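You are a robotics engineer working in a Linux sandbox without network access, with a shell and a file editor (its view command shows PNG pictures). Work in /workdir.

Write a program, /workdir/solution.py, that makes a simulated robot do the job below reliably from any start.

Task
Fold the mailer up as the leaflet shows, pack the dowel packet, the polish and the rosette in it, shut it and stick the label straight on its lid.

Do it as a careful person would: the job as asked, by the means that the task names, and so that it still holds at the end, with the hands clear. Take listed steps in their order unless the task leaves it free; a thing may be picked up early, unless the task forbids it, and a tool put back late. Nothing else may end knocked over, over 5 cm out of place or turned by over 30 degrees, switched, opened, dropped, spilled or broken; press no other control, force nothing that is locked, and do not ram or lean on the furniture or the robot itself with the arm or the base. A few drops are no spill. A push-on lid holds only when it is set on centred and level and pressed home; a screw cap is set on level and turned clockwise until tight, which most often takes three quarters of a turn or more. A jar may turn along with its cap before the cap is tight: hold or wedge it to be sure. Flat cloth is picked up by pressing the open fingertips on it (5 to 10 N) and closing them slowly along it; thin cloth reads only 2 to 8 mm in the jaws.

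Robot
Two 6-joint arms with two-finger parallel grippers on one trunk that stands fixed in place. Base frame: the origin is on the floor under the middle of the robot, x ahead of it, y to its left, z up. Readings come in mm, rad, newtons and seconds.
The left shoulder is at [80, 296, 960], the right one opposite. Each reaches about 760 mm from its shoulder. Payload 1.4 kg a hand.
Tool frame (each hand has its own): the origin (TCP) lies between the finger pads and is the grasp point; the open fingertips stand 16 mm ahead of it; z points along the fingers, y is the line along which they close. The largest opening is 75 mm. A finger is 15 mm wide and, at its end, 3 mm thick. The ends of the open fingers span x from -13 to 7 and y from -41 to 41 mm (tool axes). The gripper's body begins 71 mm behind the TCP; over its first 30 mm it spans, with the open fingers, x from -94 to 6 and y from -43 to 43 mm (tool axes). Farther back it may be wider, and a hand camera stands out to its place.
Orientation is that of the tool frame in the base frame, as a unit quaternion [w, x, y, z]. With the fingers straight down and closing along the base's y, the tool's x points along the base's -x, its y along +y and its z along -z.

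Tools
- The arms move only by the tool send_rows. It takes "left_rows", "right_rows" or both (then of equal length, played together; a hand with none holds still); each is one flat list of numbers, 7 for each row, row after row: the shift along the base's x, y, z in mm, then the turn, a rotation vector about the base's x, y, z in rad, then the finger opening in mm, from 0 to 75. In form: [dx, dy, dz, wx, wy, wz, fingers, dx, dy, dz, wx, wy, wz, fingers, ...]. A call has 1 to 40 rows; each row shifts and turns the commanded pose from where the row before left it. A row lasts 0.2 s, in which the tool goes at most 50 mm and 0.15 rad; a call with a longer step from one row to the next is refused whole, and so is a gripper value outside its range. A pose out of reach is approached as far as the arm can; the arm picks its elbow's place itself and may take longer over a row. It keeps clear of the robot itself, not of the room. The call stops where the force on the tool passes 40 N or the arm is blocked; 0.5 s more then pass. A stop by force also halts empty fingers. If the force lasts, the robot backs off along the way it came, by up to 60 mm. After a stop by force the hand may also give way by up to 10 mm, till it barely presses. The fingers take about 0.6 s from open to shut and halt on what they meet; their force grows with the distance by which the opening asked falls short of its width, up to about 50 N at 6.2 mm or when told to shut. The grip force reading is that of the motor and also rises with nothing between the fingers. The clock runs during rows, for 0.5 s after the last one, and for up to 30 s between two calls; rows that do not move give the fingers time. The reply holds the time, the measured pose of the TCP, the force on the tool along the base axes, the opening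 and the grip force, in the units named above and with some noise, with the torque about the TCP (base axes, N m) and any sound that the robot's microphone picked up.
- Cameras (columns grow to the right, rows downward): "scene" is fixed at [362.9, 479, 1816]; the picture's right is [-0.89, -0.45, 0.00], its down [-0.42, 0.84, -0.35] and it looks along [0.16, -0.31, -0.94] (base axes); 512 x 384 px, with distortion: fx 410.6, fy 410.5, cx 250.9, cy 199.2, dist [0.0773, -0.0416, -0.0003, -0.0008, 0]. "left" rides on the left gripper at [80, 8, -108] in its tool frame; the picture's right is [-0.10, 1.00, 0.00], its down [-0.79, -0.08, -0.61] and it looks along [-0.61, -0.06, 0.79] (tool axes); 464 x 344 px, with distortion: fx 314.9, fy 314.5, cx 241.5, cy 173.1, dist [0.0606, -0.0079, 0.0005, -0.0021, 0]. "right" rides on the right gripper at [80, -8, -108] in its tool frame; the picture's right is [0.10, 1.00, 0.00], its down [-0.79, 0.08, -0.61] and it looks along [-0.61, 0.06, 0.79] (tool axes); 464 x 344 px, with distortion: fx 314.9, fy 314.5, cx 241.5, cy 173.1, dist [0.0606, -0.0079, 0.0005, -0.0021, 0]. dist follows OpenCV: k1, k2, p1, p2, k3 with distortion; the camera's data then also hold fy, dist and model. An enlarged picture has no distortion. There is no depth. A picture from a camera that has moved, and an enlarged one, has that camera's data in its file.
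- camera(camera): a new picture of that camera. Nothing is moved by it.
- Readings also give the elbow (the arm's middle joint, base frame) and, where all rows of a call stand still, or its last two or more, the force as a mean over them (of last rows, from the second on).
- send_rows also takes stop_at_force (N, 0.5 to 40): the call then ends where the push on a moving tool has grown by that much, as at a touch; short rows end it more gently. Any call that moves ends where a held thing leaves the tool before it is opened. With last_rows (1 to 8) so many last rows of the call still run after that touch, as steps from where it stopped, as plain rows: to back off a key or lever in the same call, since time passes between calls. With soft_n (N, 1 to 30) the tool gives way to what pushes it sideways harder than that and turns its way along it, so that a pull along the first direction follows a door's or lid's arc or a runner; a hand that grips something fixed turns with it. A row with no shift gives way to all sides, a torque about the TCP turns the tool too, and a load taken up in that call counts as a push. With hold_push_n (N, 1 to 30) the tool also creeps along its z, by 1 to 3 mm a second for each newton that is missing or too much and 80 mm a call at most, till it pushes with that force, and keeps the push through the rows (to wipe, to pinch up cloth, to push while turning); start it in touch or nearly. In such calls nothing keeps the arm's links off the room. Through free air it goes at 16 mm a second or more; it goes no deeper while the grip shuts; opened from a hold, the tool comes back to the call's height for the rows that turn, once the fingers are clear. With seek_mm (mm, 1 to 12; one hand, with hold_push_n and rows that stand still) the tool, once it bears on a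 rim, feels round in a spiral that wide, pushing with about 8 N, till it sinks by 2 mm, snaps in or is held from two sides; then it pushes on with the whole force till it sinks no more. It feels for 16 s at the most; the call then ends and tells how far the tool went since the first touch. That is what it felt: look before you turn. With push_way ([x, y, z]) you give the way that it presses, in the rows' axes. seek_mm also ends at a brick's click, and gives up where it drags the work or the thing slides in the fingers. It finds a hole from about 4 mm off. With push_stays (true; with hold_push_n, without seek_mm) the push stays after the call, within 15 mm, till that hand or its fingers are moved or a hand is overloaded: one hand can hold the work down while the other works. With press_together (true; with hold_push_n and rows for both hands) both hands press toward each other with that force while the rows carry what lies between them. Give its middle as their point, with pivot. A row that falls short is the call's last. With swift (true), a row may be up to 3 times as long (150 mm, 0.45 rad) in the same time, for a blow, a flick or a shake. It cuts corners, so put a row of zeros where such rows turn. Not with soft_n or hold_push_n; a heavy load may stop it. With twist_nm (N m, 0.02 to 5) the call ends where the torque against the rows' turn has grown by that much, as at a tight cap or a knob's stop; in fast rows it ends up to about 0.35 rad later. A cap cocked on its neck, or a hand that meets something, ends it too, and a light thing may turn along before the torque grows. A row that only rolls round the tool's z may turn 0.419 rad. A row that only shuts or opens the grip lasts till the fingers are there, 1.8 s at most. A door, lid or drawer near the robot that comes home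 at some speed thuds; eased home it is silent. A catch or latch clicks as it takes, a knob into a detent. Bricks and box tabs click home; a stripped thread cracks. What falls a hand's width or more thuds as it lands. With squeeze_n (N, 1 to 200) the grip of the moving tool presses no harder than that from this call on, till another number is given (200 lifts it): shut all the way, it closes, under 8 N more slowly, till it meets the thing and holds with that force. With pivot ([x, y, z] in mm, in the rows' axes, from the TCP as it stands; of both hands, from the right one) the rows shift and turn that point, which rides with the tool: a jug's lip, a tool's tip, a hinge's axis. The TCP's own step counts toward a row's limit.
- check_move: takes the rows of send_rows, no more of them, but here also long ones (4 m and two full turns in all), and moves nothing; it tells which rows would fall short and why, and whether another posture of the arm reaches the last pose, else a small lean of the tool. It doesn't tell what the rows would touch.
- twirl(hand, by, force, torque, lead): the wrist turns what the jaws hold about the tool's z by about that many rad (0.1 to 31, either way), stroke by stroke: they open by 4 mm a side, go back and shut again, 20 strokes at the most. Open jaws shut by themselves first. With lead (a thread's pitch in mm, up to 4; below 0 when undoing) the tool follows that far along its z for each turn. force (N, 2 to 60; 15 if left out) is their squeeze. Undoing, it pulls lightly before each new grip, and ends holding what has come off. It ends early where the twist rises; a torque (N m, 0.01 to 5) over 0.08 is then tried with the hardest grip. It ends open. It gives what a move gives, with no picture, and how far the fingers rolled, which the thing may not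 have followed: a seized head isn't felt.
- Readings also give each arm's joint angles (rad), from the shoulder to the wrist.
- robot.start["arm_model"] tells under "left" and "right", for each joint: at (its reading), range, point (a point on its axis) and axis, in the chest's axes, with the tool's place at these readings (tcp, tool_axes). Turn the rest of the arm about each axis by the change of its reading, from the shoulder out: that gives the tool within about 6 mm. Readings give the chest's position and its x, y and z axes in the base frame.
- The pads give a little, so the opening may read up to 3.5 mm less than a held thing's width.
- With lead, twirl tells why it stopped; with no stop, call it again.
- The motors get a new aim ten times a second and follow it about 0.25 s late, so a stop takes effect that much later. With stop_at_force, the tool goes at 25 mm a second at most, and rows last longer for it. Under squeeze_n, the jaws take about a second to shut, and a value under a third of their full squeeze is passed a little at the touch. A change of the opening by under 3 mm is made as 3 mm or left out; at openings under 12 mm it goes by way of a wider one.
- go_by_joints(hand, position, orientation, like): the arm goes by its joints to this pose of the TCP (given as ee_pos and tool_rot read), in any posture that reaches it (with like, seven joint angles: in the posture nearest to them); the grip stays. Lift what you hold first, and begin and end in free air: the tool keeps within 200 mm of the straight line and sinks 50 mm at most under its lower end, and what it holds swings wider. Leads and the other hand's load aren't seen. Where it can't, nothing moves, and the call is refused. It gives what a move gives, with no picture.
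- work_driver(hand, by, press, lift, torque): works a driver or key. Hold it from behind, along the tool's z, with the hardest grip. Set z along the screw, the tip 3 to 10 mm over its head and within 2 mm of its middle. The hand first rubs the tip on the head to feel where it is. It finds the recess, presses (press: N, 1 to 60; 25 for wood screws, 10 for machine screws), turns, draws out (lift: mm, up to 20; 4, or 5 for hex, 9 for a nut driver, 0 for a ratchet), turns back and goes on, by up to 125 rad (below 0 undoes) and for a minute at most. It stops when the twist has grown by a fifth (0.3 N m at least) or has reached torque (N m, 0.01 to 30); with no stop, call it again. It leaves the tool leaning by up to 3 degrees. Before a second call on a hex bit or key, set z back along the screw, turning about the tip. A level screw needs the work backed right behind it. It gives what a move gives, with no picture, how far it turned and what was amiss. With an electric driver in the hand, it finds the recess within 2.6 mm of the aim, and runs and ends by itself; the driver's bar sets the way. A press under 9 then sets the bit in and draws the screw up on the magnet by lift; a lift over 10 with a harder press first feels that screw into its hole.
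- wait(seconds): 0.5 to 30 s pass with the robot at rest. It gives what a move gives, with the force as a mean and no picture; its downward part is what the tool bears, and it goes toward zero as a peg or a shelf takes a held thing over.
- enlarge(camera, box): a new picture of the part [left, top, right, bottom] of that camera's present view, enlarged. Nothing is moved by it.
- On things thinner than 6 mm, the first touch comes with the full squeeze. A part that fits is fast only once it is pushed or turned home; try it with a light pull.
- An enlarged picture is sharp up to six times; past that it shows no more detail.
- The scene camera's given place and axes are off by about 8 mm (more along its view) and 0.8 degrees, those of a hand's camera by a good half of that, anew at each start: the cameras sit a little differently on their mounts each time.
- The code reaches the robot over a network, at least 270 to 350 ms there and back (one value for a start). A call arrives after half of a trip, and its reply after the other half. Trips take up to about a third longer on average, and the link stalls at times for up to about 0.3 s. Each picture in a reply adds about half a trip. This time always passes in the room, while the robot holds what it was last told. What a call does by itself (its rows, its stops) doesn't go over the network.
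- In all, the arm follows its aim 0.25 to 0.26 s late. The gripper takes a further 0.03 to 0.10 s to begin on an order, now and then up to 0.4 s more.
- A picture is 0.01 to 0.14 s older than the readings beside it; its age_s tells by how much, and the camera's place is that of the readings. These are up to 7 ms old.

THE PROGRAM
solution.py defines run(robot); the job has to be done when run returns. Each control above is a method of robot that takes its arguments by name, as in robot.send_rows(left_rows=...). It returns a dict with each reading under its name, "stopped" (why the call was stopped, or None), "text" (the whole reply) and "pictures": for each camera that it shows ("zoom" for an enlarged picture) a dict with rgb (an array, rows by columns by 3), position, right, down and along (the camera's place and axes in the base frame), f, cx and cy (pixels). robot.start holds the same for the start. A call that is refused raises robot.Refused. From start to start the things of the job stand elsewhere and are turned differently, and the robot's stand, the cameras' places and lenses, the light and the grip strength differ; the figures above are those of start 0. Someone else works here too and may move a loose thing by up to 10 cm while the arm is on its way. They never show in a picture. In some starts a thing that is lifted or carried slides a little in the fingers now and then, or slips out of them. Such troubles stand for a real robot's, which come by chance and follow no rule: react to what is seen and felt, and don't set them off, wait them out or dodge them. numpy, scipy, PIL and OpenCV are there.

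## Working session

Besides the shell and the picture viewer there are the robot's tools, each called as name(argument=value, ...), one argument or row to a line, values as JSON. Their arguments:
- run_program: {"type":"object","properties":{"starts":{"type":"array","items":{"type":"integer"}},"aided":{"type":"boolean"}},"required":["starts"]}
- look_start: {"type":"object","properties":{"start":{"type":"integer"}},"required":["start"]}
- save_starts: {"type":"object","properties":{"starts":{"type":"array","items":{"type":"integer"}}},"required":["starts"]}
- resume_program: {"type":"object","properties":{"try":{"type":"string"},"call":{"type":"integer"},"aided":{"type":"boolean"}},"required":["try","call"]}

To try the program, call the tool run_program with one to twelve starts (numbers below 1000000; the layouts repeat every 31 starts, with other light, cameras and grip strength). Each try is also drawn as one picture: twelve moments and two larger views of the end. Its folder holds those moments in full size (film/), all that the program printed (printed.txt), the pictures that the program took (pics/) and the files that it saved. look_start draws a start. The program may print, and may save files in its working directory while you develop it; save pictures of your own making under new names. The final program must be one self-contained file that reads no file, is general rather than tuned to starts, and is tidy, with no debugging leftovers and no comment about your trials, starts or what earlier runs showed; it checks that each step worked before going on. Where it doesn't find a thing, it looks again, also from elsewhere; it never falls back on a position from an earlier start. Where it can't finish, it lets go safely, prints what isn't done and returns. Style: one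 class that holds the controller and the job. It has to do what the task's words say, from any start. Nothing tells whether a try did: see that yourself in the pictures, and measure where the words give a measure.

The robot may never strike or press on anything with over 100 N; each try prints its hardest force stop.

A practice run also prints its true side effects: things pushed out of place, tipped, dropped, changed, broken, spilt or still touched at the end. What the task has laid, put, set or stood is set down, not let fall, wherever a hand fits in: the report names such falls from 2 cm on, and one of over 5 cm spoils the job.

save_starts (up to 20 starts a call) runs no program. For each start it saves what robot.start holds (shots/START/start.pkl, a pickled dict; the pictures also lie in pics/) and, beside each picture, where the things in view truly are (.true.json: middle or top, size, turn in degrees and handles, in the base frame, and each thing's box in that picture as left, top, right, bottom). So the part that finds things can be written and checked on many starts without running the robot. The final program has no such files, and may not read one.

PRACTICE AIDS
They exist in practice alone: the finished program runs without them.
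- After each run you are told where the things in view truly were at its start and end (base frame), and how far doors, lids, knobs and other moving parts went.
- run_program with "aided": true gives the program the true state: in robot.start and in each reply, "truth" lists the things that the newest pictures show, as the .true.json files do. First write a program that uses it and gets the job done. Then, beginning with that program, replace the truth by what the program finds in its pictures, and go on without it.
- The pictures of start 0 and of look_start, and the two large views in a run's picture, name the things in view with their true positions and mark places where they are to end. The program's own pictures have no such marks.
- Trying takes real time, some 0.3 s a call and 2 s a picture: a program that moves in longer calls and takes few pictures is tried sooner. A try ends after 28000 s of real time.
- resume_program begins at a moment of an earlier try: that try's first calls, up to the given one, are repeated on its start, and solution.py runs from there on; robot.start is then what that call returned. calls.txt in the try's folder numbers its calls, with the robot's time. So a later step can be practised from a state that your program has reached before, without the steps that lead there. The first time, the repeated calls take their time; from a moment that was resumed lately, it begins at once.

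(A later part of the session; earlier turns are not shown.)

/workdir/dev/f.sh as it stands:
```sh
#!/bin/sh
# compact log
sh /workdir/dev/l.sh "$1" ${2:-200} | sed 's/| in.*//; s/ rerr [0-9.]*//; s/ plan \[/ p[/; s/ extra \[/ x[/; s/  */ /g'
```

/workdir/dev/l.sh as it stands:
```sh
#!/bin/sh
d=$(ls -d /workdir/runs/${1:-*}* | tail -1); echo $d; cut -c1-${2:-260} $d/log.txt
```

```bash
cd /workdir/dev; sh f.sh 070 | tail -70; echo ------; sh f.sh 071 | tail -90
```

```text
/workdir/runs/070_start20
[4] sight True [454.9, 86.4, -108.3]
[26] survey left 10 30.5 True
[47] survey right 10 91.3 True
[50] match 1 99.5 625.3 []
[50] seen [453.7, 89.4, -108.3] | true (([456.0, 92.0, 743.0], -108.0), ([453.0, 93.0, 741.0], -108.0)) 0.1
[50] room 250.0 -542.0 ([584.9, -162.9, 815.0], np.float64(-150.1)) {'polish': ([321.2, -365.6, 749.5], 0), 'dowel packet': ([426.9, -200.4, 749.5], 102), 'rosette': ([415.1, -279.0, 749.5], 0)} 23888
[50] true {'dowel packet': ([427.0, -198.0, 750.0], 113.0), 'polish': ([323.0, -365.0, 749.0], -75.0), 'rosette': ([418.0, -281.0, 749.0], 3.0), 'label': ([587.0, -159.0, 815.0], -59.0)}
[50] MARK ready t 157.0
[52] near (array([ 581.36724854, -165.4360199 , 815. ]), np.float64(-150.0963363647461)) {'name': 'label', 'centre': [587.0, -159.0, 815.0], 'size': [60.0, 80.0, 0.0], 'yaw': -59.0, 'tilt': 0,
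[52] flip 1
[59] before {'name': 'label', 'centre': [587.0, -159.0, 815.0], 'size': [60.0, 80.0, 0.0], 'yaw': -59.0, 'tilt': 0, 'foot_top_z': [815.0, 816.0]} tip [531.5, -192.9, 813.9] F [-0.3, 0.2, 0.6] g 34.1
[61] round {'name': 'label', 'centre': [587.0, -159.0, 815.0], 'size': [60.0, 80.0, 0.0], 'yaw': -59.0, 'tilt': 0, 'foot_top_z': [815.0, 816.0]} tip [557.8, -178.6, 814.3] F [-1.1, 0.4, 1.1] g 34.1
[65] closed {'name': 'label', 'centre': [596.0, -156.0, 823.0], 'size': [60.0, 80.0, 0.0], 'yaw': -60.0, 'tilt': 0, 'foot_top_z': [815.0, 832.0]} tip [565.9, -176.1, 823.8] F [-3.2, -2.2, 3.3] g 0.3
[67] MARK gripped t 199.4
[69] peel 45 {'name': 'label', 'centre': [596.0, -155.0, 827.0], 'size': [60.0, 80.0, 0.0], 'yaw': -60.0, 'tilt': 15, 'foot_top_z': [815.0, 839.0]} tip [566.0, -174.3, 833.7] F [0.2, 0.4, -1.6] g 0.3
[73] peel 65 {'name': 'label', 'centre': [599.0, -152.0, 834.0], 'size': [60.0, 80.0, 0.0], 'yaw': -60.0, 'tilt': 27, 'foot_top_z': [815.0, 853.0]} tip [570.9, -171.2, 847.7] F [0.1, 0.0, -1.6] g 0.3
[77] peel 85 {'name': 'label', 'centre': [600.0, -152.0, 841.0], 'size': [60.0, 80.0, 0.0], 'yaw': -60.0, 'tilt': 41, 'foot_top_z': [815.0, 867.0]} tip [575.7, -168.6, 861.7] F [0.3, -0.2, -1.6] g 0.3
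[81] up {'name': 'label', 'centre': [600.0, -151.0, 874.0], 'size': [60.0, 80.0, 0.0], 'yaw': -60.0, 'tilt': 43, 'foot_top_z': [847.0, 902.0]} tip [576.5, -167.6, 896.1] F [-0.3, -0.3, -1.4] g 0.3
[83] MARK peeled t 215.5
[84] target centre [446.6, 82.4, 743.0] 44.7
[90] hover {'name': 'label', 'centre': [454.0, 93.0, 780.0], 'size': [60.0, 80.0, 0.0], 'yaw': -45.0, 'tilt': 43, 'foot_top_z': [753.0, 807.0]} tip [437.6, 72.7, 798.0] F [-0.5, -1.1, -1.4] g 0.3
[94] lay 38 {'name': 'label', 'centre': [454.0, 96.0, 768.0], 'size': [60.0, 80.0, 0.0], 'yaw': -45.0, 'tilt': 38, 'foot_top_z': [743.0, 793.0]} tip [436.2, 74.1, 783.0] F [-0.3, -1.0, 1.1] g 0.3
[98] lay 22.8 {'name': 'label', 'centre': [452.0, 93.0, 761.0], 'size': [60.0, 80.0, 0.0], 'yaw': -45.0, 'tilt': 24, 'foot_top_z': [743.0, 778.0]} tip [431.5, 68.7, 768.3] F [-0.1, 0.3, 0.8] g 0.3
[102] lay 11.4 {'name': 'label', 'centre': [452.0, 90.0, 755.0], 'size': [60.0, 80.0, 0.0], 'yaw': -46.0, 'tilt': 10, 'foot_top_z': [743.0, 767.0]} tip [429.7, 64.6, 756.6] F [0.5, 0.1, 1.7] g 0.3
[106] lay 3 {'name': 'label', 'centre': [453.0, 91.0, 751.0], 'size': [60.0, 80.0, 0.0], 'yaw': -46.0, 'tilt': 0, 'foot_top_z': [743.0, 760.0]} tip [430.2, 64.9, 749.9] F [-1.5, -0.4, 1.9] g 0.3
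[108] MARK laid t 256.9
[110] open {'name': 'label', 'centre': [450.0, 90.0, 748.0], 'size': [60.0, 80.0, 0.0], 'yaw': -46.0, 'tilt': 0, 'foot_top_z': [743.0, 752.0]} tip [429.9, 66.6, 749.5] F [0.0, -0.1, -1.5] g 15.8
[114] back 12 {'name': 'label', 'centre': [449.0, 89.0, 743.0], 'size': [60.0, 80.0, 0.0], 'yaw': -46.0, 'tilt': 0, 'foot_top_z': [743.0, 744.0]} tip [420.9, 58.3, 748.8] F [0.7, 1.1, -1.8] g 15.8
[118] back 30 {'name': 'label', 'centre': [448.0, 88.0, 743.0], 'size': [60.0, 80.0, 0.0], 'yaw': -46.0, 'tilt': 0, 'foot_top_z': [743.0, 744.0]} tip [409.1, 46.0, 748.9] F [-0.1, 1.8, -2.1] g 15.8
[122] away {'name': 'label', 'centre': [448.0, 88.0, 743.0], 'size': [60.0, 80.0, 0.0], 'yaw': -46.0, 'tilt': 0, 'foot_top_z': [743.0, 744.0]} tip [392.9, 28.8, 796.0] F [0.4, -0.3, -1.5] g 15.8
[124] MARK left t 273.4
------
/workdir/runs/071_start20
[886] fold roll the right outer wall -8.8
[886] plan right (7.5, -24, 35, -35, -1) -8.8 [-23.6, 12.6, 8.0] [0.3, 0.7, -0.7] [-0.9, 0.4, -0.0] 0.0 15.0
[888] refine left [-0.0, -1.6, -2.3] 123.0 198
[890] hold l tipM [-27.4, 6.1, 2.5] err [-3.7, -6.5, -5.5] F [-1.8, -1.0, 17.6] g 0.0
[893] refine right [1.1, 0.6, -1.0] 76.3 133
[895] [25] p[ 0. -0. -0.1] x[0. 0. 0.] r tipM [106.0, -25.1, 33.5] err [-0.2, -1.1, -1.2] F [1.8, 0.0, 0.9] g 71.9
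[896] [41] p[-0.2 0. 0.3] x[0.1 0.1 0.2] r tipM [99.5, -23.9, 42.6] err [0.2, 0.1, -5.3] F [0.6, 0.7, -1.7] g 71.9
[897] [57] p[-0.7 0. 0.4] x[ 1. -0.8 1.5] r tipM [89.4, -23.7, 55.1] err [0.2, 0.3, -2.7] F [0.8, 1.7, -2.0] g 72.2
[898] [72] p[-1.2 0. 0.4] x[ 1.5 -1.3 2.2] r tipM [80.5, -25.1, 62.3] err [0.9, -1.1, -0.8] F [1.2, 0.2, -2.9] g 72.2
[899] [88] p[-1.7 0. 0.1] x[ 1.2 -1. 2.1] r tipM [69.0, -24.7, 67.9] err [0.0, -0.7, 2.1] F [3.6, 0.1, 0.4] g 72.2
[900] [88] p[-1.7 0. 0.1] x[ 0.8 -0.5 1.5] r tipM [66.8, -26.3, 70.4] err [-2.1, -2.3, 4.6] F [2.4, 0.4, -0.2] g 72.2
[901] [89, 64, 3] p[-1.5 0. -0. ] x[0. 0. 0.] r tipM [77.4, -24.6, 67.4] err [1.6, -0.6, -8.0] F [0.4, 0.1, -1.9] g 47.4
[902] [89, 67, 16] p[-1.6 0. -0.4] x[ 0.8 -0.7 1.5] r tipM [73.0, -24.1, 62.8] err [0.1, -0.1, 7.3] F [4.8, -0.5, 0.3] g 50.5
[903] [89, 70, 30] p[-1.4 0. -0.9] x[-0.3 0.3 -0.2] r tipM [70.7, -22.2, 47.9] err [-1.0, 1.8, 2.9] F [3.5, -0.7, 1.4] g 53.6
[904] [89, 74, 43] p[-0.9 0. -1.2] x[-0.3 0.1 -0.5] r tipM [71.3, -22.5, 40.1] err [-1.1, 1.5, 5.5] F [5.7, -0.1, 4.0] g 49.6
[905] [89, 77, 57] p[-0.3 0. -1.3] x[-0.7 0.4 -1.5] r tipM [72.7, -21.4, 41.8] err [-2.3, 2.6, 16.5] F [5.6, -1.6, 7.9] g 43.7
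[906] [89, 77, 57] p[-0.3 0. -1.3] x[-1.1 0.9 -2.6] r tipM [72.1, -22.2, 41.6] err [-2.9, 1.8, 16.3] F [4.7, -3.8, 11.8] g 43.7
[907] [89, 80, 70] p[ 0.4 0. -1.1] x[-1.1 1. -2.6] r tipM [74.5, -20.0, 42.7] err [-4.9, 4.0, 25.0] F [8.6, -3.9, 13.8] g 35.0
[908] [89, 80, 70] p[ 0.4 0. -1.1] x[-1. 1. -2.7] r tipM [74.0, -21.1, 42.6] err [-5.3, 2.9, 24.9] F [4.1, -5.2, 14.2] g 35.0
[910] pinched r tipM [77.5, -19.9, 47.7] err [-13.4, 4.2, 16.9] F [-1.2, 0.2, 6.0] g 26.0
[911] peek rfe=101 fw=89 row=90 rwt=96 riw=14 lfe=89 rbe=100 bw=88 low=89 liw=92 
[913] eased r tipM [78.3, -17.9, 50.7] err [0.1, 1.5, 3.3] F [-1.2, 1.7, -0.9] g 25.4
[914] peek rfe=96 fw=89 row=90 rwt=98 riw=15 lfe=89 rbe=96 bw=88 low=89 liw=92 
[916] pinched r tipM [83.7, -17.3, 53.9] err [5.4, 0.6, -1.8] F [0.7, 0.2, 0.1] g 13.0
[917] peek rfe=95 fw=89 row=90 rwt=99 riw=39 lfe=89 rbe=95 bw=88 low=89 liw=92 
[919] eased r tipM [83.4, -17.8, 53.0] err [-0.6, 0.8, 1.5] F [-0.1, 0.6, 3.0] g 15.5
[920] peek rfe=93 fw=89 row=90 rwt=97 riw=25 lfe=89 bw=88 low=89 liw=92 lbe=89 
[922] pinched r tipM [85.3, -17.2, 55.8] err [1.9, 0.6, -2.3] F [-2.5, -0.2, -1.0] g 10.2
[923] peek rfe=92 fw=89 row=90 rwt=100 riw=36 lfe=89 bw=89 low=89 liw=92 lbe=89 
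[925] eased r tipM [85.1, -17.5, 55.3] err [-0.0, 0.8, 1.6] F [0.1, 0.1, 3.1] g 13.3
[926] peek rfe=90 fw=89 row=89 rwt=96 riw=22 lfe=89 bw=89 low=89 liw=92 lbe=89 
[931] MARK done t 2730.6
[934] match 1 82.8 289.7 []
[934] seen [455.4, 133.9, -110.8] fw=88 bw=89 l=12 lfe=95 rfe=92 lbe=84 rbe=81 low=99 row=54 lwt=83 rwt=72 liw=103 riw=5 | true (([458.0, 136.0, 743.0], -110.0), ([455.0, 138.0, 741.0], -110.0)) 2.5
[934] MARK roll the right outer wall t 2742.6
[934] fold roll the right outer wall -10.7
[934] plan right (5.5, -24, 45, -35, -1) -10.7 [-23.6, 12.6, 8.0] [0.3, 0.7, -0.7] [-0.9, 0.4, -0.0] 0.0 15.0
[936] refine left [0.5, -2.1, -1.9] 136.0 196
[938] hold l tipM [-28.3, 5.3, 3.0] err [-4.7, -7.3, -5.1] F [0.3, 0.6, 18.1] g 0.0
[941] refine right [-1.2, -1.4, 2.2] 56.3 138
[943] [51] p[ 0.1 -0. -0.1] x[0. 0. 0.] r tipM [97.7, -24.9, 58.6] err [1.1, -0.9, -1.2] F [1.3, 0.3, 1.0] g 72.2
[944] [60] p[-0.2 0. 0.1] x[-0.3 0.3 -0.1] r tipM [94.3, -23.4, 59.0] err [4.0, 0.6, -3.6] F [0.9, 1.1, -1.4] g 72.5
[945] [70] p[-0.4 0. 0.2] x[-0.7 0.3 0.1] r tipM [83.1, -24.3, 64.8] err [-0.4, -0.3, 0.2] F [2.3, -0.2, 0.1] g 72.2
[946] [79] p[-0.7 0. 0.1] x[-0.6 0.3 0.1] r tipM [75.6, -24.1, 66.1] err [-0.7, -0.1, 0.4] F [2.5, -0.2, 0.3] g 72.5
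[947] [88] p[-1. 0. 0.] x[-0.5 0.3 0.1] r tipM [68.2, -24.1, 66.0] err [-0.8, -0.1, 0.2] F [4.1, 0.6, 0.3] g 72.5
[948] [88] p[-1. 0. 0.] x[-0.4 0.3 0.2] r tipM [67.5, -22.9, 68.0] err [-1.5, 1.1, 2.2] F [3.1, -0.2, 0.2] g 72.5
[949] [89, 72, 5] p[-1.5 0. -0. ] x[0. 0. 0.] r tipM [73.9, -23.6, 62.8] err [-0.2, 0.4, -4.4] F [1.8, -0.2, -1.6] g 51.5
[950] [89, 74, 18] p[-1.5 0. -0.4] x[ 0.8 -0.7 1.1] r tipM [70.9, -24.4, 55.2] err [-1.4, -0.4, 6.6] F [2.2, -0.0, 1.2] g 54.6
[951] [89, 75, 31] p[-1.3 0. -0.8] x[ 0.1 0.1 -0.3] r tipM [71.2, -24.0, 41.2] err [-0.7, -0.0, 1.2] F [3.1, -0.2, 1.4] g 51.5
[952] [89, 77, 44] p[-0.8 0. -1.1] x[ 0. 0.2 -0.5] r tipM [71.4, -22.9, 41.5] err [-1.6, 1.1, 9.9] F [5.4, -2.3, 5.9] g 48.4
[953] [89, 78, 57] p[-0.3 0. -1.3] x[-0.8 1. -2.4] r tipM [72.6, -22.9, 42.2] err [-2.9, 1.1, 18.2] F [8.0, -4.0, 11.4] g 42.5
[954] [89, 78, 57] p[-0.3 0. -1.3] x[-1. 1.1 -2.6] r tipM [72.2, -23.2, 42.1] err [-3.3, 0.8, 18.1] F [6.5, -3.5, 11.8] g 42.5
[958] MARK done t 2817.8
[960] match 1 84.0 310.2 []
[960] seen [456.1, 135.3, -111.1] fw=88 bw=89 l=12 lfe=100 rfe=93 lbe=84 rbe=93 low=99 row=47 lwt=83 rwt=66 liw=104 riw=2 | true (([459.0, 138.0, 743.0], -110.0), ([455.0, 139.0, 741.0], -110.0)) 2.4
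[960] MARK roll the right outer wall t 2824.7
[960] fold roll the right outer wall -10.4
[960] plan right (5.5, -24, 45, -35, -1) -10.4 [-23.6, 12.6, 8.0] [0.3, 0.7, -0.7] [-0.9, 0.4, -0.0] 0.0 15.0
[962] refine left [0.5, -2.3, -2.5] 136.1 195
[964] hold l tipM [-28.2, 5.7, 2.1] err [-4.6, -6.9, -5.9] F [0.1, -3.1, 19.5] g 0.0
[967] refine right [-2.8, 2.1, 0.7] 94.7 130
[970] [44] p[ 0.1 -0. -0.1] x[0. 0. 0.] r tipM [101.6, -24.5, 55.2] err [1.1, -0.5, -0.8] F [2.1, 0.6, 0.9] g 72.5
[971] [55] p[-0.2 0. 0.1] x[-0.3 0.2 -0.1] r tipM [94.9, -23.8, 58.2] err [0.8, 0.2, -2.8] F [0.8, 1.0, -1.4] g 72.5
[972] [66] p[-0.5 0. 0.2] x[ 0.1 -0.1 0.5] r tipM [89.7, -23.3, 59.3] err [3.4, 0.7, -4.6] F [1.3, 1.1, -1.1] g 72.5
[973] [77] p[-0.8 0. 0.2] x[ 0.1 -0.4 1. ] r tipM [74.9, -25.3, 68.0] err [-2.9, -1.3, 2.4] F [3.1, -0.2, 0.6] g 72.5
[974] [88] p[-1.2 0. 0. ] x[ 0.2 -0.2 0.8] r tipM [66.9, -24.9, 67.8] err [-2.1, -0.9, 2.0] F [3.2, 0.1, 0.1] g 72.5
[975] [88] p[-1.2 0. 0. ] x[0.3 0. 0.5] r tipM [64.6, -27.0, 70.3] err [-4.3, -3.1, 4.5] F [1.6, -0.0, -1.8] g 72.5
[976] [89, 66, 2] p[-1.5 0. -0. ] x[0. 0. 0.] r tipM [81.1, -23.5, 65.7] err [5.5, 0.5, -8.8] F [0.7, -0.4, -3.3] g 51.1
[977] [89, 68, 16] p[-1.6 0. -0.4] x[ 0.1 -0.6 1.2] r tipM [70.7, -23.8, 62.6] err [-2.2, 0.2, 7.8] F [4.1, 0.3, 2.0] g 51.5
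[978] [89, 71, 29] p[-1.4 0. -0.9] x[-0.5 0.1 -0.2] r tipM [63.1, -24.3, 60.7] err [-8.7, -0.3, 16.3] F [5.2, -3.9, 7.2] g 51.5
[979] [89, 71, 29] p[-1.4 0. -0.9] x[-1. 1.2 -2.6] r tipM [62.2, -24.9, 60.4] err [-9.6, -0.9, 15.9] F [4.2, -3.3, 8.6] g 51.5
[983] MARK done t 2898.5
[985] match 1 83.6 319.3 []
[985] seen [459.4, 139.7, -111.5] fw=88 bw=90 l=10 lfe=100 rfe=93 lbe=84 rbe=93 low=99 row=41 lwt=83 rwt=83 liw=105 riw=100 | true (([462.0, 142.0, 743.0], -111.0), ([458.0, 144.0, 741.0], -111.0)) 3
[985] MARK roll the right outer wall t 2905.8
```

```bash
cd /workdir/dev; cat src/10_head.py src/20_arm.py
```

```text
"""Fold a mailer from its flat blank, pack three things in it, shut it and label it.

Units are mm, N and degrees; joint angles are in rad. Poses are those of the true fingertips. The box's own frame
has its origin under the middle of the base, x to the right of the box, y toward the lid and z up.
"""
import re
from collections import Counter
from functools import partial
from itertools import product

import cv2
import numpy as np
from scipy.ndimage import distance_transform_edt, map_coordinates, uniform_filter1d
from scipy.optimize import least_squares
from scipy.sparse import csr_matrix
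from scipy.sparse.csgraph import dijkstra
from scipy.spatial import cKDTree
from scipy.spatial.distance import cdist
from scipy.spatial.transform import Rotation

TABLE = 740.0
CARD = 3.0
X, Y, Z = np.eye(3)
MIDDLE = np.array([450.0, 150.0, TABLE])

SIDES = {"left": -1, "right": 1}
OTHER = {"left": "right", "right": "left"}
JOINTS = [0, 1, 3, 4, 5, 6]
TIP = np.array([-1.0, 0.0, 16.0])
DOWN = np.diag([-1.0, 1.0, -1.0])
FRICTION = np.radians([0.36, 1.45, 0.95, 0.85, 0.9, 0.78])
# Spread of the commanded pose (shift, turn) and of the joints' friction: at first, and what each move adds.
DOUBT = np.r_[[3.0] * 3, [0.008] * 3, 0.25 * FRICTION]
DRIFT = np.r_[[0.25] * 3, [0.0004] * 3, 0.015 * FRICTION]
DEADBAND = np.radians([0.05, 0.05, 0.07, 0.1, 0.1, 0.3])
PLAY = np.radians([0.2, 0.08, 0.05, 0.06, 0.1, 0.09])
STIFFNESS = np.array([80e3, 80e3, 80e3, 11e3, 11e3, 11e3])
# Spread of an arm's errors: joint zeros, foot shift and tilt, camera shift and turn, sag, link lengths.
ARM_ERRORS = np.r_[0.015, 0.03, 0.03, 0.04, 0.04, 0.05, [10.0] * 3, 0.006, 0.012, 0.005, [4.5] * 3, [0.007] * 3,
                   0.002, 0.002, 0.01, [3.0] * 4]
ARM_USUAL = np.r_[np.zeros(10), -0.022, np.zeros(10), -5, 0, -2, -3]

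# Balls that cover a hand, from the fingertips back: x, y, z from the tips, the finger they ride on, radius.
HAND = np.array([(x, s * y, z, s, r) for x, y, z, r in
                 [(0, 1, -5, 6), (-1, 2, -17, 7), (-13, 2, -20, 7), (-4, 5, -38, 10), (-24, 5, -40, 10),
                  (-7, 9, -60, 13), (-30, 9, -60, 13), (-50, 9, -66, 13),
                  (-10, 12, -80, 15), (-44, 12, -80, 15), (-78, 12, -82, 15)] for s in (-1, 1)]
                + [(x, y, -101, 0, 17) for x in (-9, -44, -78) for y in (-40, -14, 14, 40)]
                + [(-44, 0, -140, 0, 36), (-44, 0, -182, 0, 38), (8, 0, -135, 0, 14), (35, 0, -133, 0, 13),
                   (58, 0, -130, 0, 13), (84, 0, -127, 0, 26)], float)
# Points along the four edges of a finger, from the tip of its pad.
FINGER = np.array([(x, y, -back) for back in np.arange(0, 56, 1.5)
                   for x in (7, -7 - 0.75 * back) for y in (0, np.interp(back, (0, 2, 28, 58), (1.5, 3, 7, 19)))])
# Balls along the links: link, part of its length, offset toward the wrist's motor, radius.
ARM = [(2, 1.0, 64, 44), (2, 0.5, 14, 44), (1, 1.0, 0, 46), (1, 0.8, 0, 42), (1, 0.6, 0, 46), (1, 0.4, 0, 52),
       (1, 0.2, 0, 54), (1, 0.0, 0, 56), (0, 0.6, 0, 60), (0, 0.25, 0, 60)]
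RADII = np.r_[HAND[:, 4], [ball[3] for ball in ARM]]
UPPER_ARM = len(RADII) - 2
# How much nearer each ball may come to the card and the table while the fingers work on them.
TOUCH = np.r_[[60] * 6, [16] * 16, np.zeros(len(RADII) - 22)]

# The blank's right half: parent, a point on the hinge, the way out from the hinge, outline.
HALF_BLANK = {
    "base": (None, (0, 0), (0, 1), [(0, -51.6), (93.2, -51.6), (93.2, 51.6), (0, 51.6)]),
    "front wall": ("base", (0, -51.6), (0, -1),
                   [(0, -93), (5.2, -94.4), (9.1, -98.2), (10.5, -103.8), (89.7, -103.8), (89.7, -51.6), (0, -51.6)]),
    "back wall": ("base", (0, 51.6), (0, 1), [(0, 51.6), (89.7, 51.6), (89.7, 104.6), (0, 104.6)]),
    "lid": ("back wall", (0, 104.6), (0, 1), [(0, 104.6), (81.5, 104.6), (81.5, 204), (0, 204)]),
    "tuck": ("lid", (0, 204), (0, 1),
             [(0, 204), (77, 204), (77, 229.5), (75.6, 237), (70.7, 245.3), (63, 250.2), (55, 251.7), (0, 251.7)]),
    "front ear": ("front wall", (89.7, -72), (1, 0),
                  [(89.7, -101.8), (111, -100.4), (135.5, -85.8), (135.5, -58.3), (131.5, -54), (89.7, -54)]),
    "back ear": ("back wall", (89.7, 72), (1, 0),
                 [(89.7, 54.7), (131.5, 54.7), (135.7, 58.5), (135.7, 86), (111, 100.6), (89.7, 102.3)]),
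    "wing": ("lid", (81.5, 137), (1, 0), [(81.5, 107), (88.5, 108.3), (96.5, 112), (104.5, 118.5), (112, 127.5),
                                          (125.4, 149.5), (125.4, 182.5), (81.5, 197.5)]),
    "outer wall": ("base", (93.2, 0), (1, 0),
                   [(93.2, -51.6), (100, -52.6), (146.2, -52.6), (146.2, 52.4), (100, 52.4), (93.2, 51.6)]),
    "wall top": ("outer wall", (146.2, 0), (1, 0), [(146.2, -48.8), (153.15, -48.4), (153.15, 48.4), (146.2, 48.8)]),
    "inner wall": ("wall top", (153.15, 0), (1, 0), [(153.15, -48.4), (202, -45.7), (202, -9), (204.4, -8),
                                                     (204.4, 8), (202, 9), (202, 45.7), (153.15, 48.4)]),
}
# For some panels: the last one in their row, the row's length, and how far out it is pushed once it stands upright.
ROWS = {"front wall": ("front wall", 52.2, 39), "back wall": ("tuck", 200.1, 80),
        "left outer wall": ("left inner wall", 108.8, 84), "right outer wall": ("right inner wall", 108.8, 84)}
SLOT = (83.6, 88.0, 10.7)
# A crease gives way at this moment for each mm of its length, and keeps a share of the angle beyond its give.
CREASE, KEEPS, GIVE = 0.75, 0.64, 14.0
CLAMP = 26.0
BALANCE = np.array([0.0, 52.0, 0.0])

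# The things to pack: length, width (0 if round), height.
THINGS = {"dowel packet": (56, 36, 20), "polish": (45, 0, 18), "rosette": (42, 0, 18)}
SPOTS = {"dowel packet": (0, -18), "polish": (39, 22), "rosette": (-39, 22)}
LABEL = (60.0, 80.0)
FEEDER = (120.0, 118.0, 75.0)
# How an edge shows: against what is not card, against other card, or by the dashes of its cut flutes.
BARE, SHADE, FLUTES = range(3)
CELL = 4.0
GRID = np.stack(np.meshgrid(np.arange(120, 1000, CELL), np.arange(-680, 760, CELL), [TABLE], indexing="ij"), -1)[:, :, 0]


def vec(*a):
    return np.array(a, float)


def unit(v):
    return v / np.linalg.norm(v, axis=-1, keepdims=True)


def exp(v):
    return cv2.Rodrigues(np.asarray(v, float))[0]


def log(R):
    w = 0.5 * vec(R[2, 1] - R[1, 2], R[0, 2] - R[2, 0], R[1, 0] - R[0, 1])
    s, c = np.linalg.norm(w), 0.5 * (np.trace(R) - 1)
    if s < 1e-4:
        return w if c > 0 else cv2.Rodrigues(R)[0].ravel()
    return w * np.arctan2(s, c) / s


def turn(axis, degrees):
    return exp(np.asarray(axis) * np.radians(degrees))


def cos(degrees):
    return np.cos(np.radians(degrees))


def sin(degrees):
    return np.sin(np.radians(degrees))


def heading(v):
    return np.degrees(np.arctan2(v[1], v[0]))


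def wrap(degrees, period=360):
    return (degrees + period / 2) % period - period / 2


def cross(a, b):
    return np.stack([a[..., 1] * b[..., 2] - a[..., 2] * b[..., 1], a[..., 2] * b[..., 0] - a[..., 0] * b[..., 2],
                     a[..., 0] * b[..., 1] - a[..., 1] * b[..., 0]], -1)


def dot(a, b):
    return (a * b).sum(-1)


def tool_axes(along, across):
    """Axes of a hand whose fingers point one way and close as nearly as they can along another."""
    z = unit(np.asarray(along, float))
    y = unit(across - z * (z @ across))
    return np.array([cross(y, z), y, z]).T


def pusher(push, tilt, lean, flip):
    """Axes of a hand that closes along a level way; its tips tilt ahead along that way and lean to its left."""
    tilted = turn(cross(Z, push), -tilt)
    return tool_axes(tilted @ turn(push, lean) @ -Z, flip * tilted @ push)


def grip_pose(foot, heading, lean):
    """Where the fingertips are, and the hand's axes, when it grips a thing that stands at a place."""
    R = turn(Z, heading) @ pusher(X, 0, lean, -1)
    return foot + 13 * Z + 6 * R[:, 2], R


def leaning(rng, most, count):
    """Random axes of a hand that points down or leans by up to so much."""
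    angles = rng.uniform((0, 0, -180), (360, most, 180), (count, 3))
    return Rotation.from_euler("ZYZ", angles, degrees=True).as_matrix() @ DOWN


def reaching(foot, tips):
    """Axes of a hand that leans out from its arm's foot as suits the reach to these places."""
    out = (tips - foot)[..., :2]
    tilt = np.interp(np.linalg.norm(out, axis=-1), (250, 450, 680), (0, -22, -52))
    return Rotation.from_euler("ZY", np.stack([heading(out.T), tilt], -1), degrees=True).as_matrix() @ DOWN


def levers(tcp, R, points, axes):
    """How far the hand's weight hangs out from the shoulder, the elbow and the wrist."""
    return cross(tcp + R @ vec(-40, 0, -120) - points[1:4], axes[1:4])[:, 2]


def line(a, b, step):
    """Postures along the straight way from one to another."""
    n = int(np.abs((b - a) * [1.3, 1.3, 1.1, 0.8, 0.8, 0.6]).max() / step) + 1
    return a + (b - a) * (np.arange(n)[:, None] + 1) / n


def camera_axes(pic):
    u, _, vt = np.linalg.svd(np.array([pic["right"], pic["down"], pic["along"]], float).T)
    return u @ vt


def pixel(d, pic):
    """Pixels of points given in the camera's own axes."""
    z = np.maximum(d[..., 2], 1.0)
    x, y = d[..., 0] / z, d[..., 1] / z
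    k = pic.get("dist", np.zeros(5))
    r2 = np.minimum(x * x + y * y, 2.0)
    m = 1 + k[0] * r2 + k[1] * r2 * r2
    return np.stack([pic["f"] * (x * m + 2 * k[2] * x * y + k[3] * (r2 + 2 * x * x)) + pic["cx"],
                     pic.get("fy", pic["f"]) * (y * m + k[2] * (r2 + 2 * y * y) + 2 * k[3] * x * y) + pic["cy"]], -1)


def project(points, pic):
    return pixel((points - pic["at"]) @ pic["R"], pic)


def rays(uv, pic):
    """Unit rays through pixels, in the base frame."""
    d = np.zeros(np.shape(uv)[:-1] + (3,)) + Z
    for _ in range(4):
        d[..., :2] += (uv - pixel(d, pic)) / pic["f"]
    return unit(d) @ pic["R"].T


def sample(image, uv, outside=0.0):
    return map_coordinates(image, np.moveaxis(uv[..., ::-1], -1, 0), order=1, cval=outside)


def on_plane(uv, pic, z):
    """Where the rays through pixels meet a level plane."""
    d = rays(np.asarray(uv, float), pic)
    return pic["at"] + d * ((z - pic["at"][2]) / np.minimum(d[..., 2], -1e-3))[..., None]


def blobs(mask):
    """Outlines of the separate parts of a mask."""
    found = cv2.findContours(mask.astype(np.uint8), cv2.RETR_EXTERNAL, cv2.CHAIN_APPROX_NONE)[0]
    return [contour[:, 0] for contour in found if len(contour) > 12]


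def filled(shape, polygon):
    return cv2.fillPoly(np.zeros(shape, np.uint8), [np.round(polygon).astype(np.int32)], 1) > 0


def hull(points):
    return cv2.convexHull(np.asarray(points, np.float32))[:, 0]


def block(middle, size, yaw=0.0):
    """Points through a box, or a disc if it has no width, that stands at a place on the table."""
    length, width, height = size
    if width:
        plan = np.array(list(product(*(np.linspace(-a / 2, a / 2, int(a / 10) + 2) for a in (length, width)))))
    else:
        plan = np.array([(r * cos(a), r * sin(a)) for r in (length / 5, length / 2) for a in range(0, 360, 20)])
    points = [np.c_[plan, np.full(len(plan), z)] for z in np.linspace(0, height, int(height / 12) + 2)]
    return np.concatenate(points) @ turn(Z, yaw).T + vec(middle[0], middle[1], TABLE)


def disc(radius):
    return cv2.getStructuringElement(cv2.MORPH_ELLIPSE, (2 * radius + 1,) * 2)


def blank_panels():
    """Each panel's hinge, its map (4 pixels a mm), and points over its face and along its rim."""
    panels = {}
    for part, (parent, hinge, way, outline) in HALF_BLANK.items():
        outline = np.array(outline, float)
        if way[0] == 0:
            layouts = [(part, parent, 1, np.r_[outline, outline[::-1] * [-1, 1]])]
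        else:
            layouts = [(f"{side} {part}", parent if parent in panels else f"{side} {parent}", s, outline[::s] * [s, 1])
                       for side, s in SIDES.items()]
        for name, mother, s, polygon in layouts:
            polygon = polygon[(polygon[:, 0] != 0) | (part == "front wall") & (polygon[:, 1] < -60)]
            loops = [polygon] + [vec((a, -SLOT[2]), (a, SLOT[2]), (b, SLOT[2]), (b, -SLOT[2]))
                                 for a, b in (SLOT[:2], (-SLOT[1], -SLOT[0])) if part == "base"]
            rim, normals = [], []
            for loop in loops:
                for a, b in zip(loop, np.roll(loop, -1, 0)):
                    length = np.linalg.norm(b - a)
                    count = int((length - 1) / 4)
                    for u in (np.arange(count) + 0.5) / max(count, 1):
                        rim.append([*(a + (b - a) * (1.5 + u * (length - 3)) / length), CARD / 2])
                        normals.append([(b - a)[1] / length, (a - b)[0] / length, 0])
            corner = polygon.min(0) - 1
            image = np.zeros((4 * (np.ptp(polygon, axis=0) + 2)).astype(int)[::-1], np.uint8)
            cv2.fillPoly(image, [np.round(4 * (loop - corner)).astype(np.int32) for loop in loops], 1)
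            face = np.argwhere(image[14::28, 14::28])[:, ::-1] * 7 + 3.5 + corner
            out = vec(s * way[0], way[1], 0)
            panels[name] = dict(parent=mother, hinge=vec(s * hinge[0], hinge[1], CARD / 2), out=out, axis=cross(out, Z),
                                corner=corner, map=image, rim=np.array(rim), normals=np.array(normals),
                                points=np.r_[rim, np.c_[face, np.full(len(face), CARD / 2)]],
                                chain=[name] + (panels[mother]["chain"] if mother else []))
            reach = (polygon - panels[name]["hinge"][:2]) @ out[:2]
            panels[name]["moment"] = CREASE * np.ptp(polygon[reach < 1] @ cross(out, Z)[:2])
    return panels


def over(name, points):
    """Which points, given in the flat blank's frame, lie over or under a panel."""
    panel = PANELS[name]
    size = np.array(panel["map"].shape[::-1])
    u, v = np.clip(4 * (points[:, :2] - panel["corner"]) + 0.5, 0, size - 1).astype(int).T
    return panel["map"][v, u] > 0


PANELS = blank_panels()
NAMES = list(PANELS)
# All points along the panels' rims: their panels, their ways out, and which lie on a cut, not on a crease.
RIM, OUTWARD = (np.concatenate([PANELS[name][key] for name in NAMES]) for key in ("rim", "normals"))
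OWNER = np.repeat(np.arange(len(NAMES)), [len(PANELS[name]["rim"]) for name in NAMES])
CUT = ~np.any([over(name, RIM + 0.7 * OUTWARD) for name in NAMES], 0)
# For each crease, the panels that it carries.
RIDES = {name: np.array([name in PANELS[other]["chain"] for other in NAMES]) for name in NAMES}


def panel_frames(angles):
    """For each panel, the turn and shift that take it from the flat blank to its folded place."""
    frames = {"base": (np.eye(3), np.zeros(3))}
    for name in NAMES[1:]:
        panel = PANELS[name]
        R, t = frames[panel["parent"]]
        folded = R @ turn(panel["axis"], angles[name])
        frames[name] = folded, t + (R - folded) @ panel["hinge"]
    return frames


def card_points(angles):
    return np.concatenate([PANELS[name]["points"] @ R.T + t for name, (R, t) in panel_frames(angles).items()])
< truncated lines 329-520 >
...nks = [points[i] + u * (points[i + 1] - points[i]) + off * cross(along, side) for i, u, off, _ in ARM]
        centres = np.concatenate([points[3][..., None, :] + local @ np.stack([cross(y, z), y, z], -2),
                                  np.stack(links, -2)], -2)
        return (centres - MIDDLE) @ exp(fix[9:12]).T + MIDDLE + fix[6:9]

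    def inverse(self, hand, tip, R, q=None):
        """Joint angles for a true fingertip pose."""
        weight = vec(1, 1, 1, 120, 120, 120)
        low, high = self.chain[hand]["range"].T + [[0.03], [-0.03]]
        low[2] += 0.25
        q = np.clip(self.solve(hand, tip, R)[0] if q is None else q, low, high)
        for _ in range(30):
            p1, R1, J = self.true_pose(hand, q)
            e = np.r_[tip - p1, log(R @ R1.T)] * weight
            if np.linalg.norm(e) < 0.05:
                break
            J = J * weight[:, None]
            step = np.linalg.solve(J.T @ J + 10 * np.eye(6), J.T @ e)
            q = np.clip(q + step * min(1.0, 0.4 / np.abs(step).max()), low, high)
        if np.linalg.norm(e) > 5:
            raise Failure(f"the {hand} hand cannot reach {np.round(tip)}")
        return q

    def joints(self, hand):
        """The motors' angles, steadied with the reading of the TCP."""
        q = np.array(self.now[hand + "_joint angles"], float)[JOINTS]
        p, _, points, axes = self.forward(hand, q)
        J = cross(axes, p - points).T
        return q + J.T @ np.linalg.solve(J @ J.T + 200 ** 2 * np.eye(3), self.now[hand + "_ee_pos"] - p)

    def links(self, hand):
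        return self.joints(hand) - PLAY * self.way[hand]

    def pose(self, hand):
        return self.true_pose(hand, self.links(hand))[:2]

    def goal(self, hand):
        return self.true_pose(hand, self.aim[hand])[:2]

    def force(self, hand):
        return np.array(self.now[hand + "_wrist_force"], float)

    def width(self, hand):
        return self.now[hand + "_gripper_width"]

    # ---------------------------------------------------------------- motion

    def call(self, name, **args):
        reply = getattr(self.robot, name)(**args)
        if "left_ee_pos" in reply:
            self.now = reply
            self.clicks += "click" in reply["text"]
        return reply

    def play(self, plans, **options):
        """Send lists of (commanded joint angles, opening), one list for each hand."""
        count = max(len(plan) for plan in plans.values())
        for first in range(0, count, 40):
            args, commands = {}, {}
            for hand, plan in plans.items():
                rows, commands[hand] = [], [self.command[hand]]
                p0, R0 = self.forward(hand, self.command[hand])[:2]
                for i in range(first, min(count, first + 40)):
                    self.command[hand], self.grip[hand] = plan[min(i, len(plan) - 1)]
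                    p1, R1 = self.forward(hand, self.command[hand])[:2]
                    rows += [*(p1 - p0), *log(R1 @ R0.T), self.grip[hand]]
                    commands[hand].append(self.command[hand])
                    p0, R0 = p1, R1
                args[hand + "_rows"] = [float(v) for v in rows]
            reply = self.call("send_rows", **args, **options)
            short = re.search(r"(\w+) hand out of reach.*?row (\d+).*?short by ([\d.]+) mm", reply["text"])
            if reply["stopped"] or short:
                for hand in plans:
                    self.command[hand], self.aim[hand] = self.joints(hand), self.links(hand)
                    self.doubt[hand][:6, :6] += np.diag((4 * DOUBT[:6]) ** 2)
                    if not reply["stopped"]:
                        a, b = commands[hand][int(short[2]) - 1:][:2]
                        length = np.linalg.norm(self.forward(hand, a)[0] - self.forward(hand, b)[0])
                        self.command[hand] = b + (a - b) * min((hand == short[1]) * float(short[3]) / (length + 0.1), 1)
                reply["stopped"] = reply["stopped"] or "out of reach"
                break
        return reply

    def burden(self, hand, q):
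        """How the joints' friction scales with the weight that they bear in a posture."""
        return np.r_[1, (0.05, 0.6, 0.85) + np.abs(levers(*self.forward(hand, q))) / (400, 700, 330), 1, 1]

    def track(self, hand, path):
        """Commands that take the joints along (angles, opening, force), ahead of their friction, and ease out."""
        plan, last, at = [], self.command[hand], self.links(hand)
        lead = np.clip((last - at) / (self.friction[hand] * self.burden(hand, at) + PLAY), -1, 1)
        for q, grip, force in path:
            friction, moves = self.friction[hand] * self.burden(hand, q), np.abs(q - at) > DEADBAND
            self.way[hand] = np.where(moves, np.sign(q - at), self.way[hand])
            lead, at = np.where(moves, self.way[hand], lead), np.where(moves, q, at)
            steps = [at + lead * (friction + PLAY)]
            if force is not None:
                give = self.true_pose(hand, q)[2][:3].T @ force / STIFFNESS
                ahead = np.where(np.abs(q - self.aim[hand]) > 4e-4, lead, np.tanh(give / 0.005))
                steps = [q + give + ahead * (friction + PLAY)]
            if not plan and np.abs(steps[0] - q + self.aim[hand] - last).max() > 0.01:
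                steps.insert(0, steps[0] - q + self.aim[hand])
            for step in steps:
                (p0, R0), (p1, R1) = self.forward(hand, last)[:2], self.forward(hand, step)[:2]
                n = int(max(np.linalg.norm(p1 - p0) / 46, np.linalg.norm(log(R1 @ R0.T)) / 0.135)) + 1
                plan += [(last + (step - last) * (i + 1) / n, grip) for i in range(n)]
                last = step
            self.aim[hand] = q
        before = plan[-2][0] if len(plan) > 1 else self.command[hand]
        return plan[:-1] + [(before + share * (last - before), plan[-1][1]) for share in (0.55, 0.85, 1, 1)]

    def learn_friction(self, hand, before):
        """After a move through free air, the joints' lags show their friction and where the command truly stands."""
        q, way = self.joints(hand), self.way[hand]
        burden, inverse = way * self.burden(hand, q), np.linalg.inv(self.true_pose(hand, q)[2])
        surplus = self.command[hand] - q - burden * self.friction[hand]
        k = (np.abs(q - before) > 0.002) | (way * surplus > 0)
        H, P = np.c_[inverse, np.diag(burden)][k], self.doubt[hand] + np.diag(DRIFT ** 2)
        noise = inverse[k] * (DOUBT[:6] / 3) ** 2 @ inverse[k].T + 0.0025 ** 2 * np.eye(k.sum())
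        gain = P @ H.T @ np.linalg.inv(H @ P @ H.T + noise)
        change = gain @ surplus[k]
        self.command[hand], self.doubt[hand] = self.command[hand] - inverse @ change[:6], P - gain @ H @ P
        self.friction[hand] = np.clip(self.friction[hand] + change[6:], 0.4 * FRICTION, 2 * FRICTION)

    def trace(self, hand, stops, step):
        """Joint path along straight lines through stops of (tip, axes, opening, force); None keeps a value."""
        q, grip, path = self.aim[hand], self.grip[hand], []
        p0, R0 = self.goal(hand)
        for stop in stops:
            p1, R1, opening, force = (*stop, None, None, None)[:4]
            p1, R1 = p0 if p1 is None else p1, R0 if R1 is None else R1
            start, grip = grip, grip if opening is None else float(opening)
            spin = log(R1 @ R0.T)
            n = int(max(np.linalg.norm(p1 - p0) / step, np.linalg.norm(spin) / min(0.12, step / 100),
                        abs(grip - start) / (2 * step))) + 1
            for u in (np.arange(n) + 1) / n:
                q = self.inverse(hand, p0 + (p1 - p0) * u, exp(spin * u) @ R0, q)
                path.append((q, start + (grip - start) * u, force))
            p0, R0 = p1, R1
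        return path

    def move(self, hand, *stops, step=15.0, exact=None, rest=0, **options):
        return self.move_both({hand: stops}, step, exact, rest, **options)

    def move_both(self, stops, step=15.0, exact=None, rest=0, **options):
        """With exact (mm), the move ends in free air and is repeated till the tips are that near their goal."""
        before = {hand: self.joints(hand) for hand in stops}
        paths = {hand: self.trace(hand, way, step) for hand, way in stops.items()}
        plans = {hand: self.track(hand, path) for hand, path in paths.items()}
        reply = self.play({hand: plan + plan[-1:] * (1 if exact else rest) for hand, plan in plans.items()}, **options)
        for again in (True, True, True, False) if exact and not reply["stopped"] else ():
            plans = {}
            for hand in before:
                self.learn_friction(hand, before[hand])
                (p, R), (goal, axes) = self.pose(hand), self.goal(hand)
                if again and np.linalg.norm(np.r_[p - goal, 50 * log(R @ axes.T)]) > exact:
                    plans[hand] = self.track(hand, [(self.aim[hand], self.grip[hand], None)])
            before = {hand: self.joints(hand) for hand in plans}
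            if plans:
                self.play(plans)
        return reply

    def map_room(self, without=None):
        """Work out how far each place over the table is from all that stands on it, but for the mailer."""
        groups = [thing["points"] for name, thing in self.things.items() if name != without]
        index = np.round((np.concatenate([self.clutter, self.feeder, *groups]) - GRID[0, 0]) / (2 * CELL)).astype(int)
        free = np.ones((*GRID[::2, ::2].shape[:2], 64), bool)
        free[tuple(index[((index >= 0) & (index < free.shape)).all(1)].T)] = free[-1, -1, -1] = False
        self.room = 2 * CELL * distance_transform_edt(free).astype(np.float32) - 2

    def clearance(self, points):
        """How far points are from the robot's stand and from the things on the table."""
        x, y, z = np.moveaxis(points, -1, 0)
        plate = np.hypot(np.maximum(x - 182, 0), np.maximum(z - 865, 0))
        feet = np.hypot(np.maximum(np.hypot(x - 60, np.abs(y) - 300) - 76, 0), np.maximum(z - 985, 0))
        index = np.moveaxis(points - GRID[0, 0], -1, 0) / (2 * CELL)
        return np.min([plate, feet, map_coordinates(self.room, index, order=1, mode="nearest")], 0)

    def gaps(self, balls, card=None, place=None, other=None, touch=0.0):
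        """Each ball's distance from the table, the card, the robot's body, the other things and the other arm."""
        gap = np.hypot(np.maximum(balls[..., 2] - TABLE, 0), np.maximum(self.edge - balls[..., 0], 0))
        if card is not None:
            M, origin = box_frame(place)
            gap = np.minimum(gap, card.query((balls - origin) @ M, distance_upper_bound=100)[0] - CARD / 2)
        gap += touch
        gap[..., :UPPER_ARM] = np.minimum(gap[..., :UPPER_ARM], self.clearance(balls[..., :UPPER_ARM, :]))
        if other is not None:
            gap = np.minimum(gap, (cdist(balls.reshape(-1, 3), other) - RADII).min(1).reshape(gap.shape))
        return gap - RADII

    def surroundings(self, hand):
        other = self.balls(OTHER[hand], self.links(OTHER[hand]), self.width(OTHER[hand]))
        card = None if self.place is None else cKDTree(card_points(self.angles))
        return card, self.place, other

    def free_route(self, hand, goal, opening, load, wanted):
        """Postures that lead to a goal round whatever is in the way: two trees grow toward each other."""
        start, around = self.aim[hand], self.surroundings(hand)
        low, high = self.chain[hand]["range"].T + [[0.1], [-0.1]]
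        low[2] += 0.45

        def spare(q):
            return self.gaps(self.balls(hand, q, opening), *around) - load * (np.arange(len(RADII)) < 2)

        def advance(a, b):
            q = line(a, b, 0.035)
            needs = [np.minimum(gap + 40 * np.abs(q - end).max(1)[:, None], margin) for end, gap in ends]
            blocked = (spare(q) < np.minimum(*needs)).any(1)
            return np.r_[[a], q][blocked.argmax() * 3 // 4] if blocked.any() else b

        def backed(q, scatter):
            _, R, J = self.true_pose(hand, q)
            shift = self.rng.random(2) @ [Z, -R[:, 2]] + self.rng.normal(0, 0.25, 3)
            return q + scatter * np.clip(np.linalg.solve(J, np.r_[70 * shift, self.rng.normal(0, 0.06, 3)]), -0.6, 0.6)

        ends, trees = [(end, spare(end) - 1.5) for end in (start, goal)], ([[start]], [[goal]])
        for i in range(900):
            margin = np.interp(i, (100, 500), (wanted, 11))
            if i % 4 < 2:
                tree = trees[1 - i % 2]
                target = backed(tree[self.rng.integers(len(tree))][-1], min(i, 1))
            else:
                target = start + (goal - start) * self.rng.random() + self.rng.normal((0, -0.4, 0, 0.25, 0, 0), 0.3)
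            target, halves = np.clip(target, low, high), []
            for tree in trees[::1 if i % 2 else -1]:
                route = min(tree, key=lambda route: np.abs(route[-1] - target).sum())
                halves.append(route + [advance(route[-1], target)])
                target = halves[-1][-1]
                if np.abs(target - route[-1]).max() > 0.02:
                    tree.append(halves[-1])
            if np.array_equal(halves[0][-1], halves[1][-1]):
                route, short = (halves[0] + halves[1][-2::-1])[::1 if i % 2 else -1], [start]
                while len(route) > 1:
                    skip = next((n for n in range(len(route) - 1, 1, -1) if advance(route[0], route[n]) is route[n]), 1)
                    route = route[skip:]
                    short.append(route[0])
                return short
        raise Failure(f"the {hand} arm finds no free way")

    def travel(self, hand, goal, opening=None, load=0.0):
        """Go by the joints through free air; a load reaches that far round the fingertips."""
        opening = self.grip[hand] if opening is None else opening
        for margin in (25, 45, 60):
            route = self.free_route(hand, goal, opening, load, margin)
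            self.away = [other for other in self.away if other != hand] + [hand]
            path = [(q, opening, None) for a, b in zip(route, route[1:]) for q in line(a, b, 0.075)]
            plan, before = self.track(hand, path), self.joints(hand)
            if not self.play({hand: plan + plan[-1:]})["stopped"]:
                return self.learn_friction(hand, before)
        raise Failure(f"the {hand} arm met something on its way")

    def go(self, hand, tip, R, opening=None, load=0.0):
        self.travel(hand, self.inverse(hand, tip, R), opening, load)

    def park(self, *hands):
        """Take these hands aside, the one that moved last first."""
        for hand in [hand for hand in self.away[::-1] if hand in hands]:
            out = vec(0.45, -0.9 * SIDES[hand], 0)
            self.go(hand, self.chain[hand]["foot"] + 270 * out, turn(Z, heading(out)) @ DOWN)
            self.away.remove(hand)
            self.fix[hand][6:9] -= self.corrected[hand]
            self.corrected[hand] = 0 * Z
```

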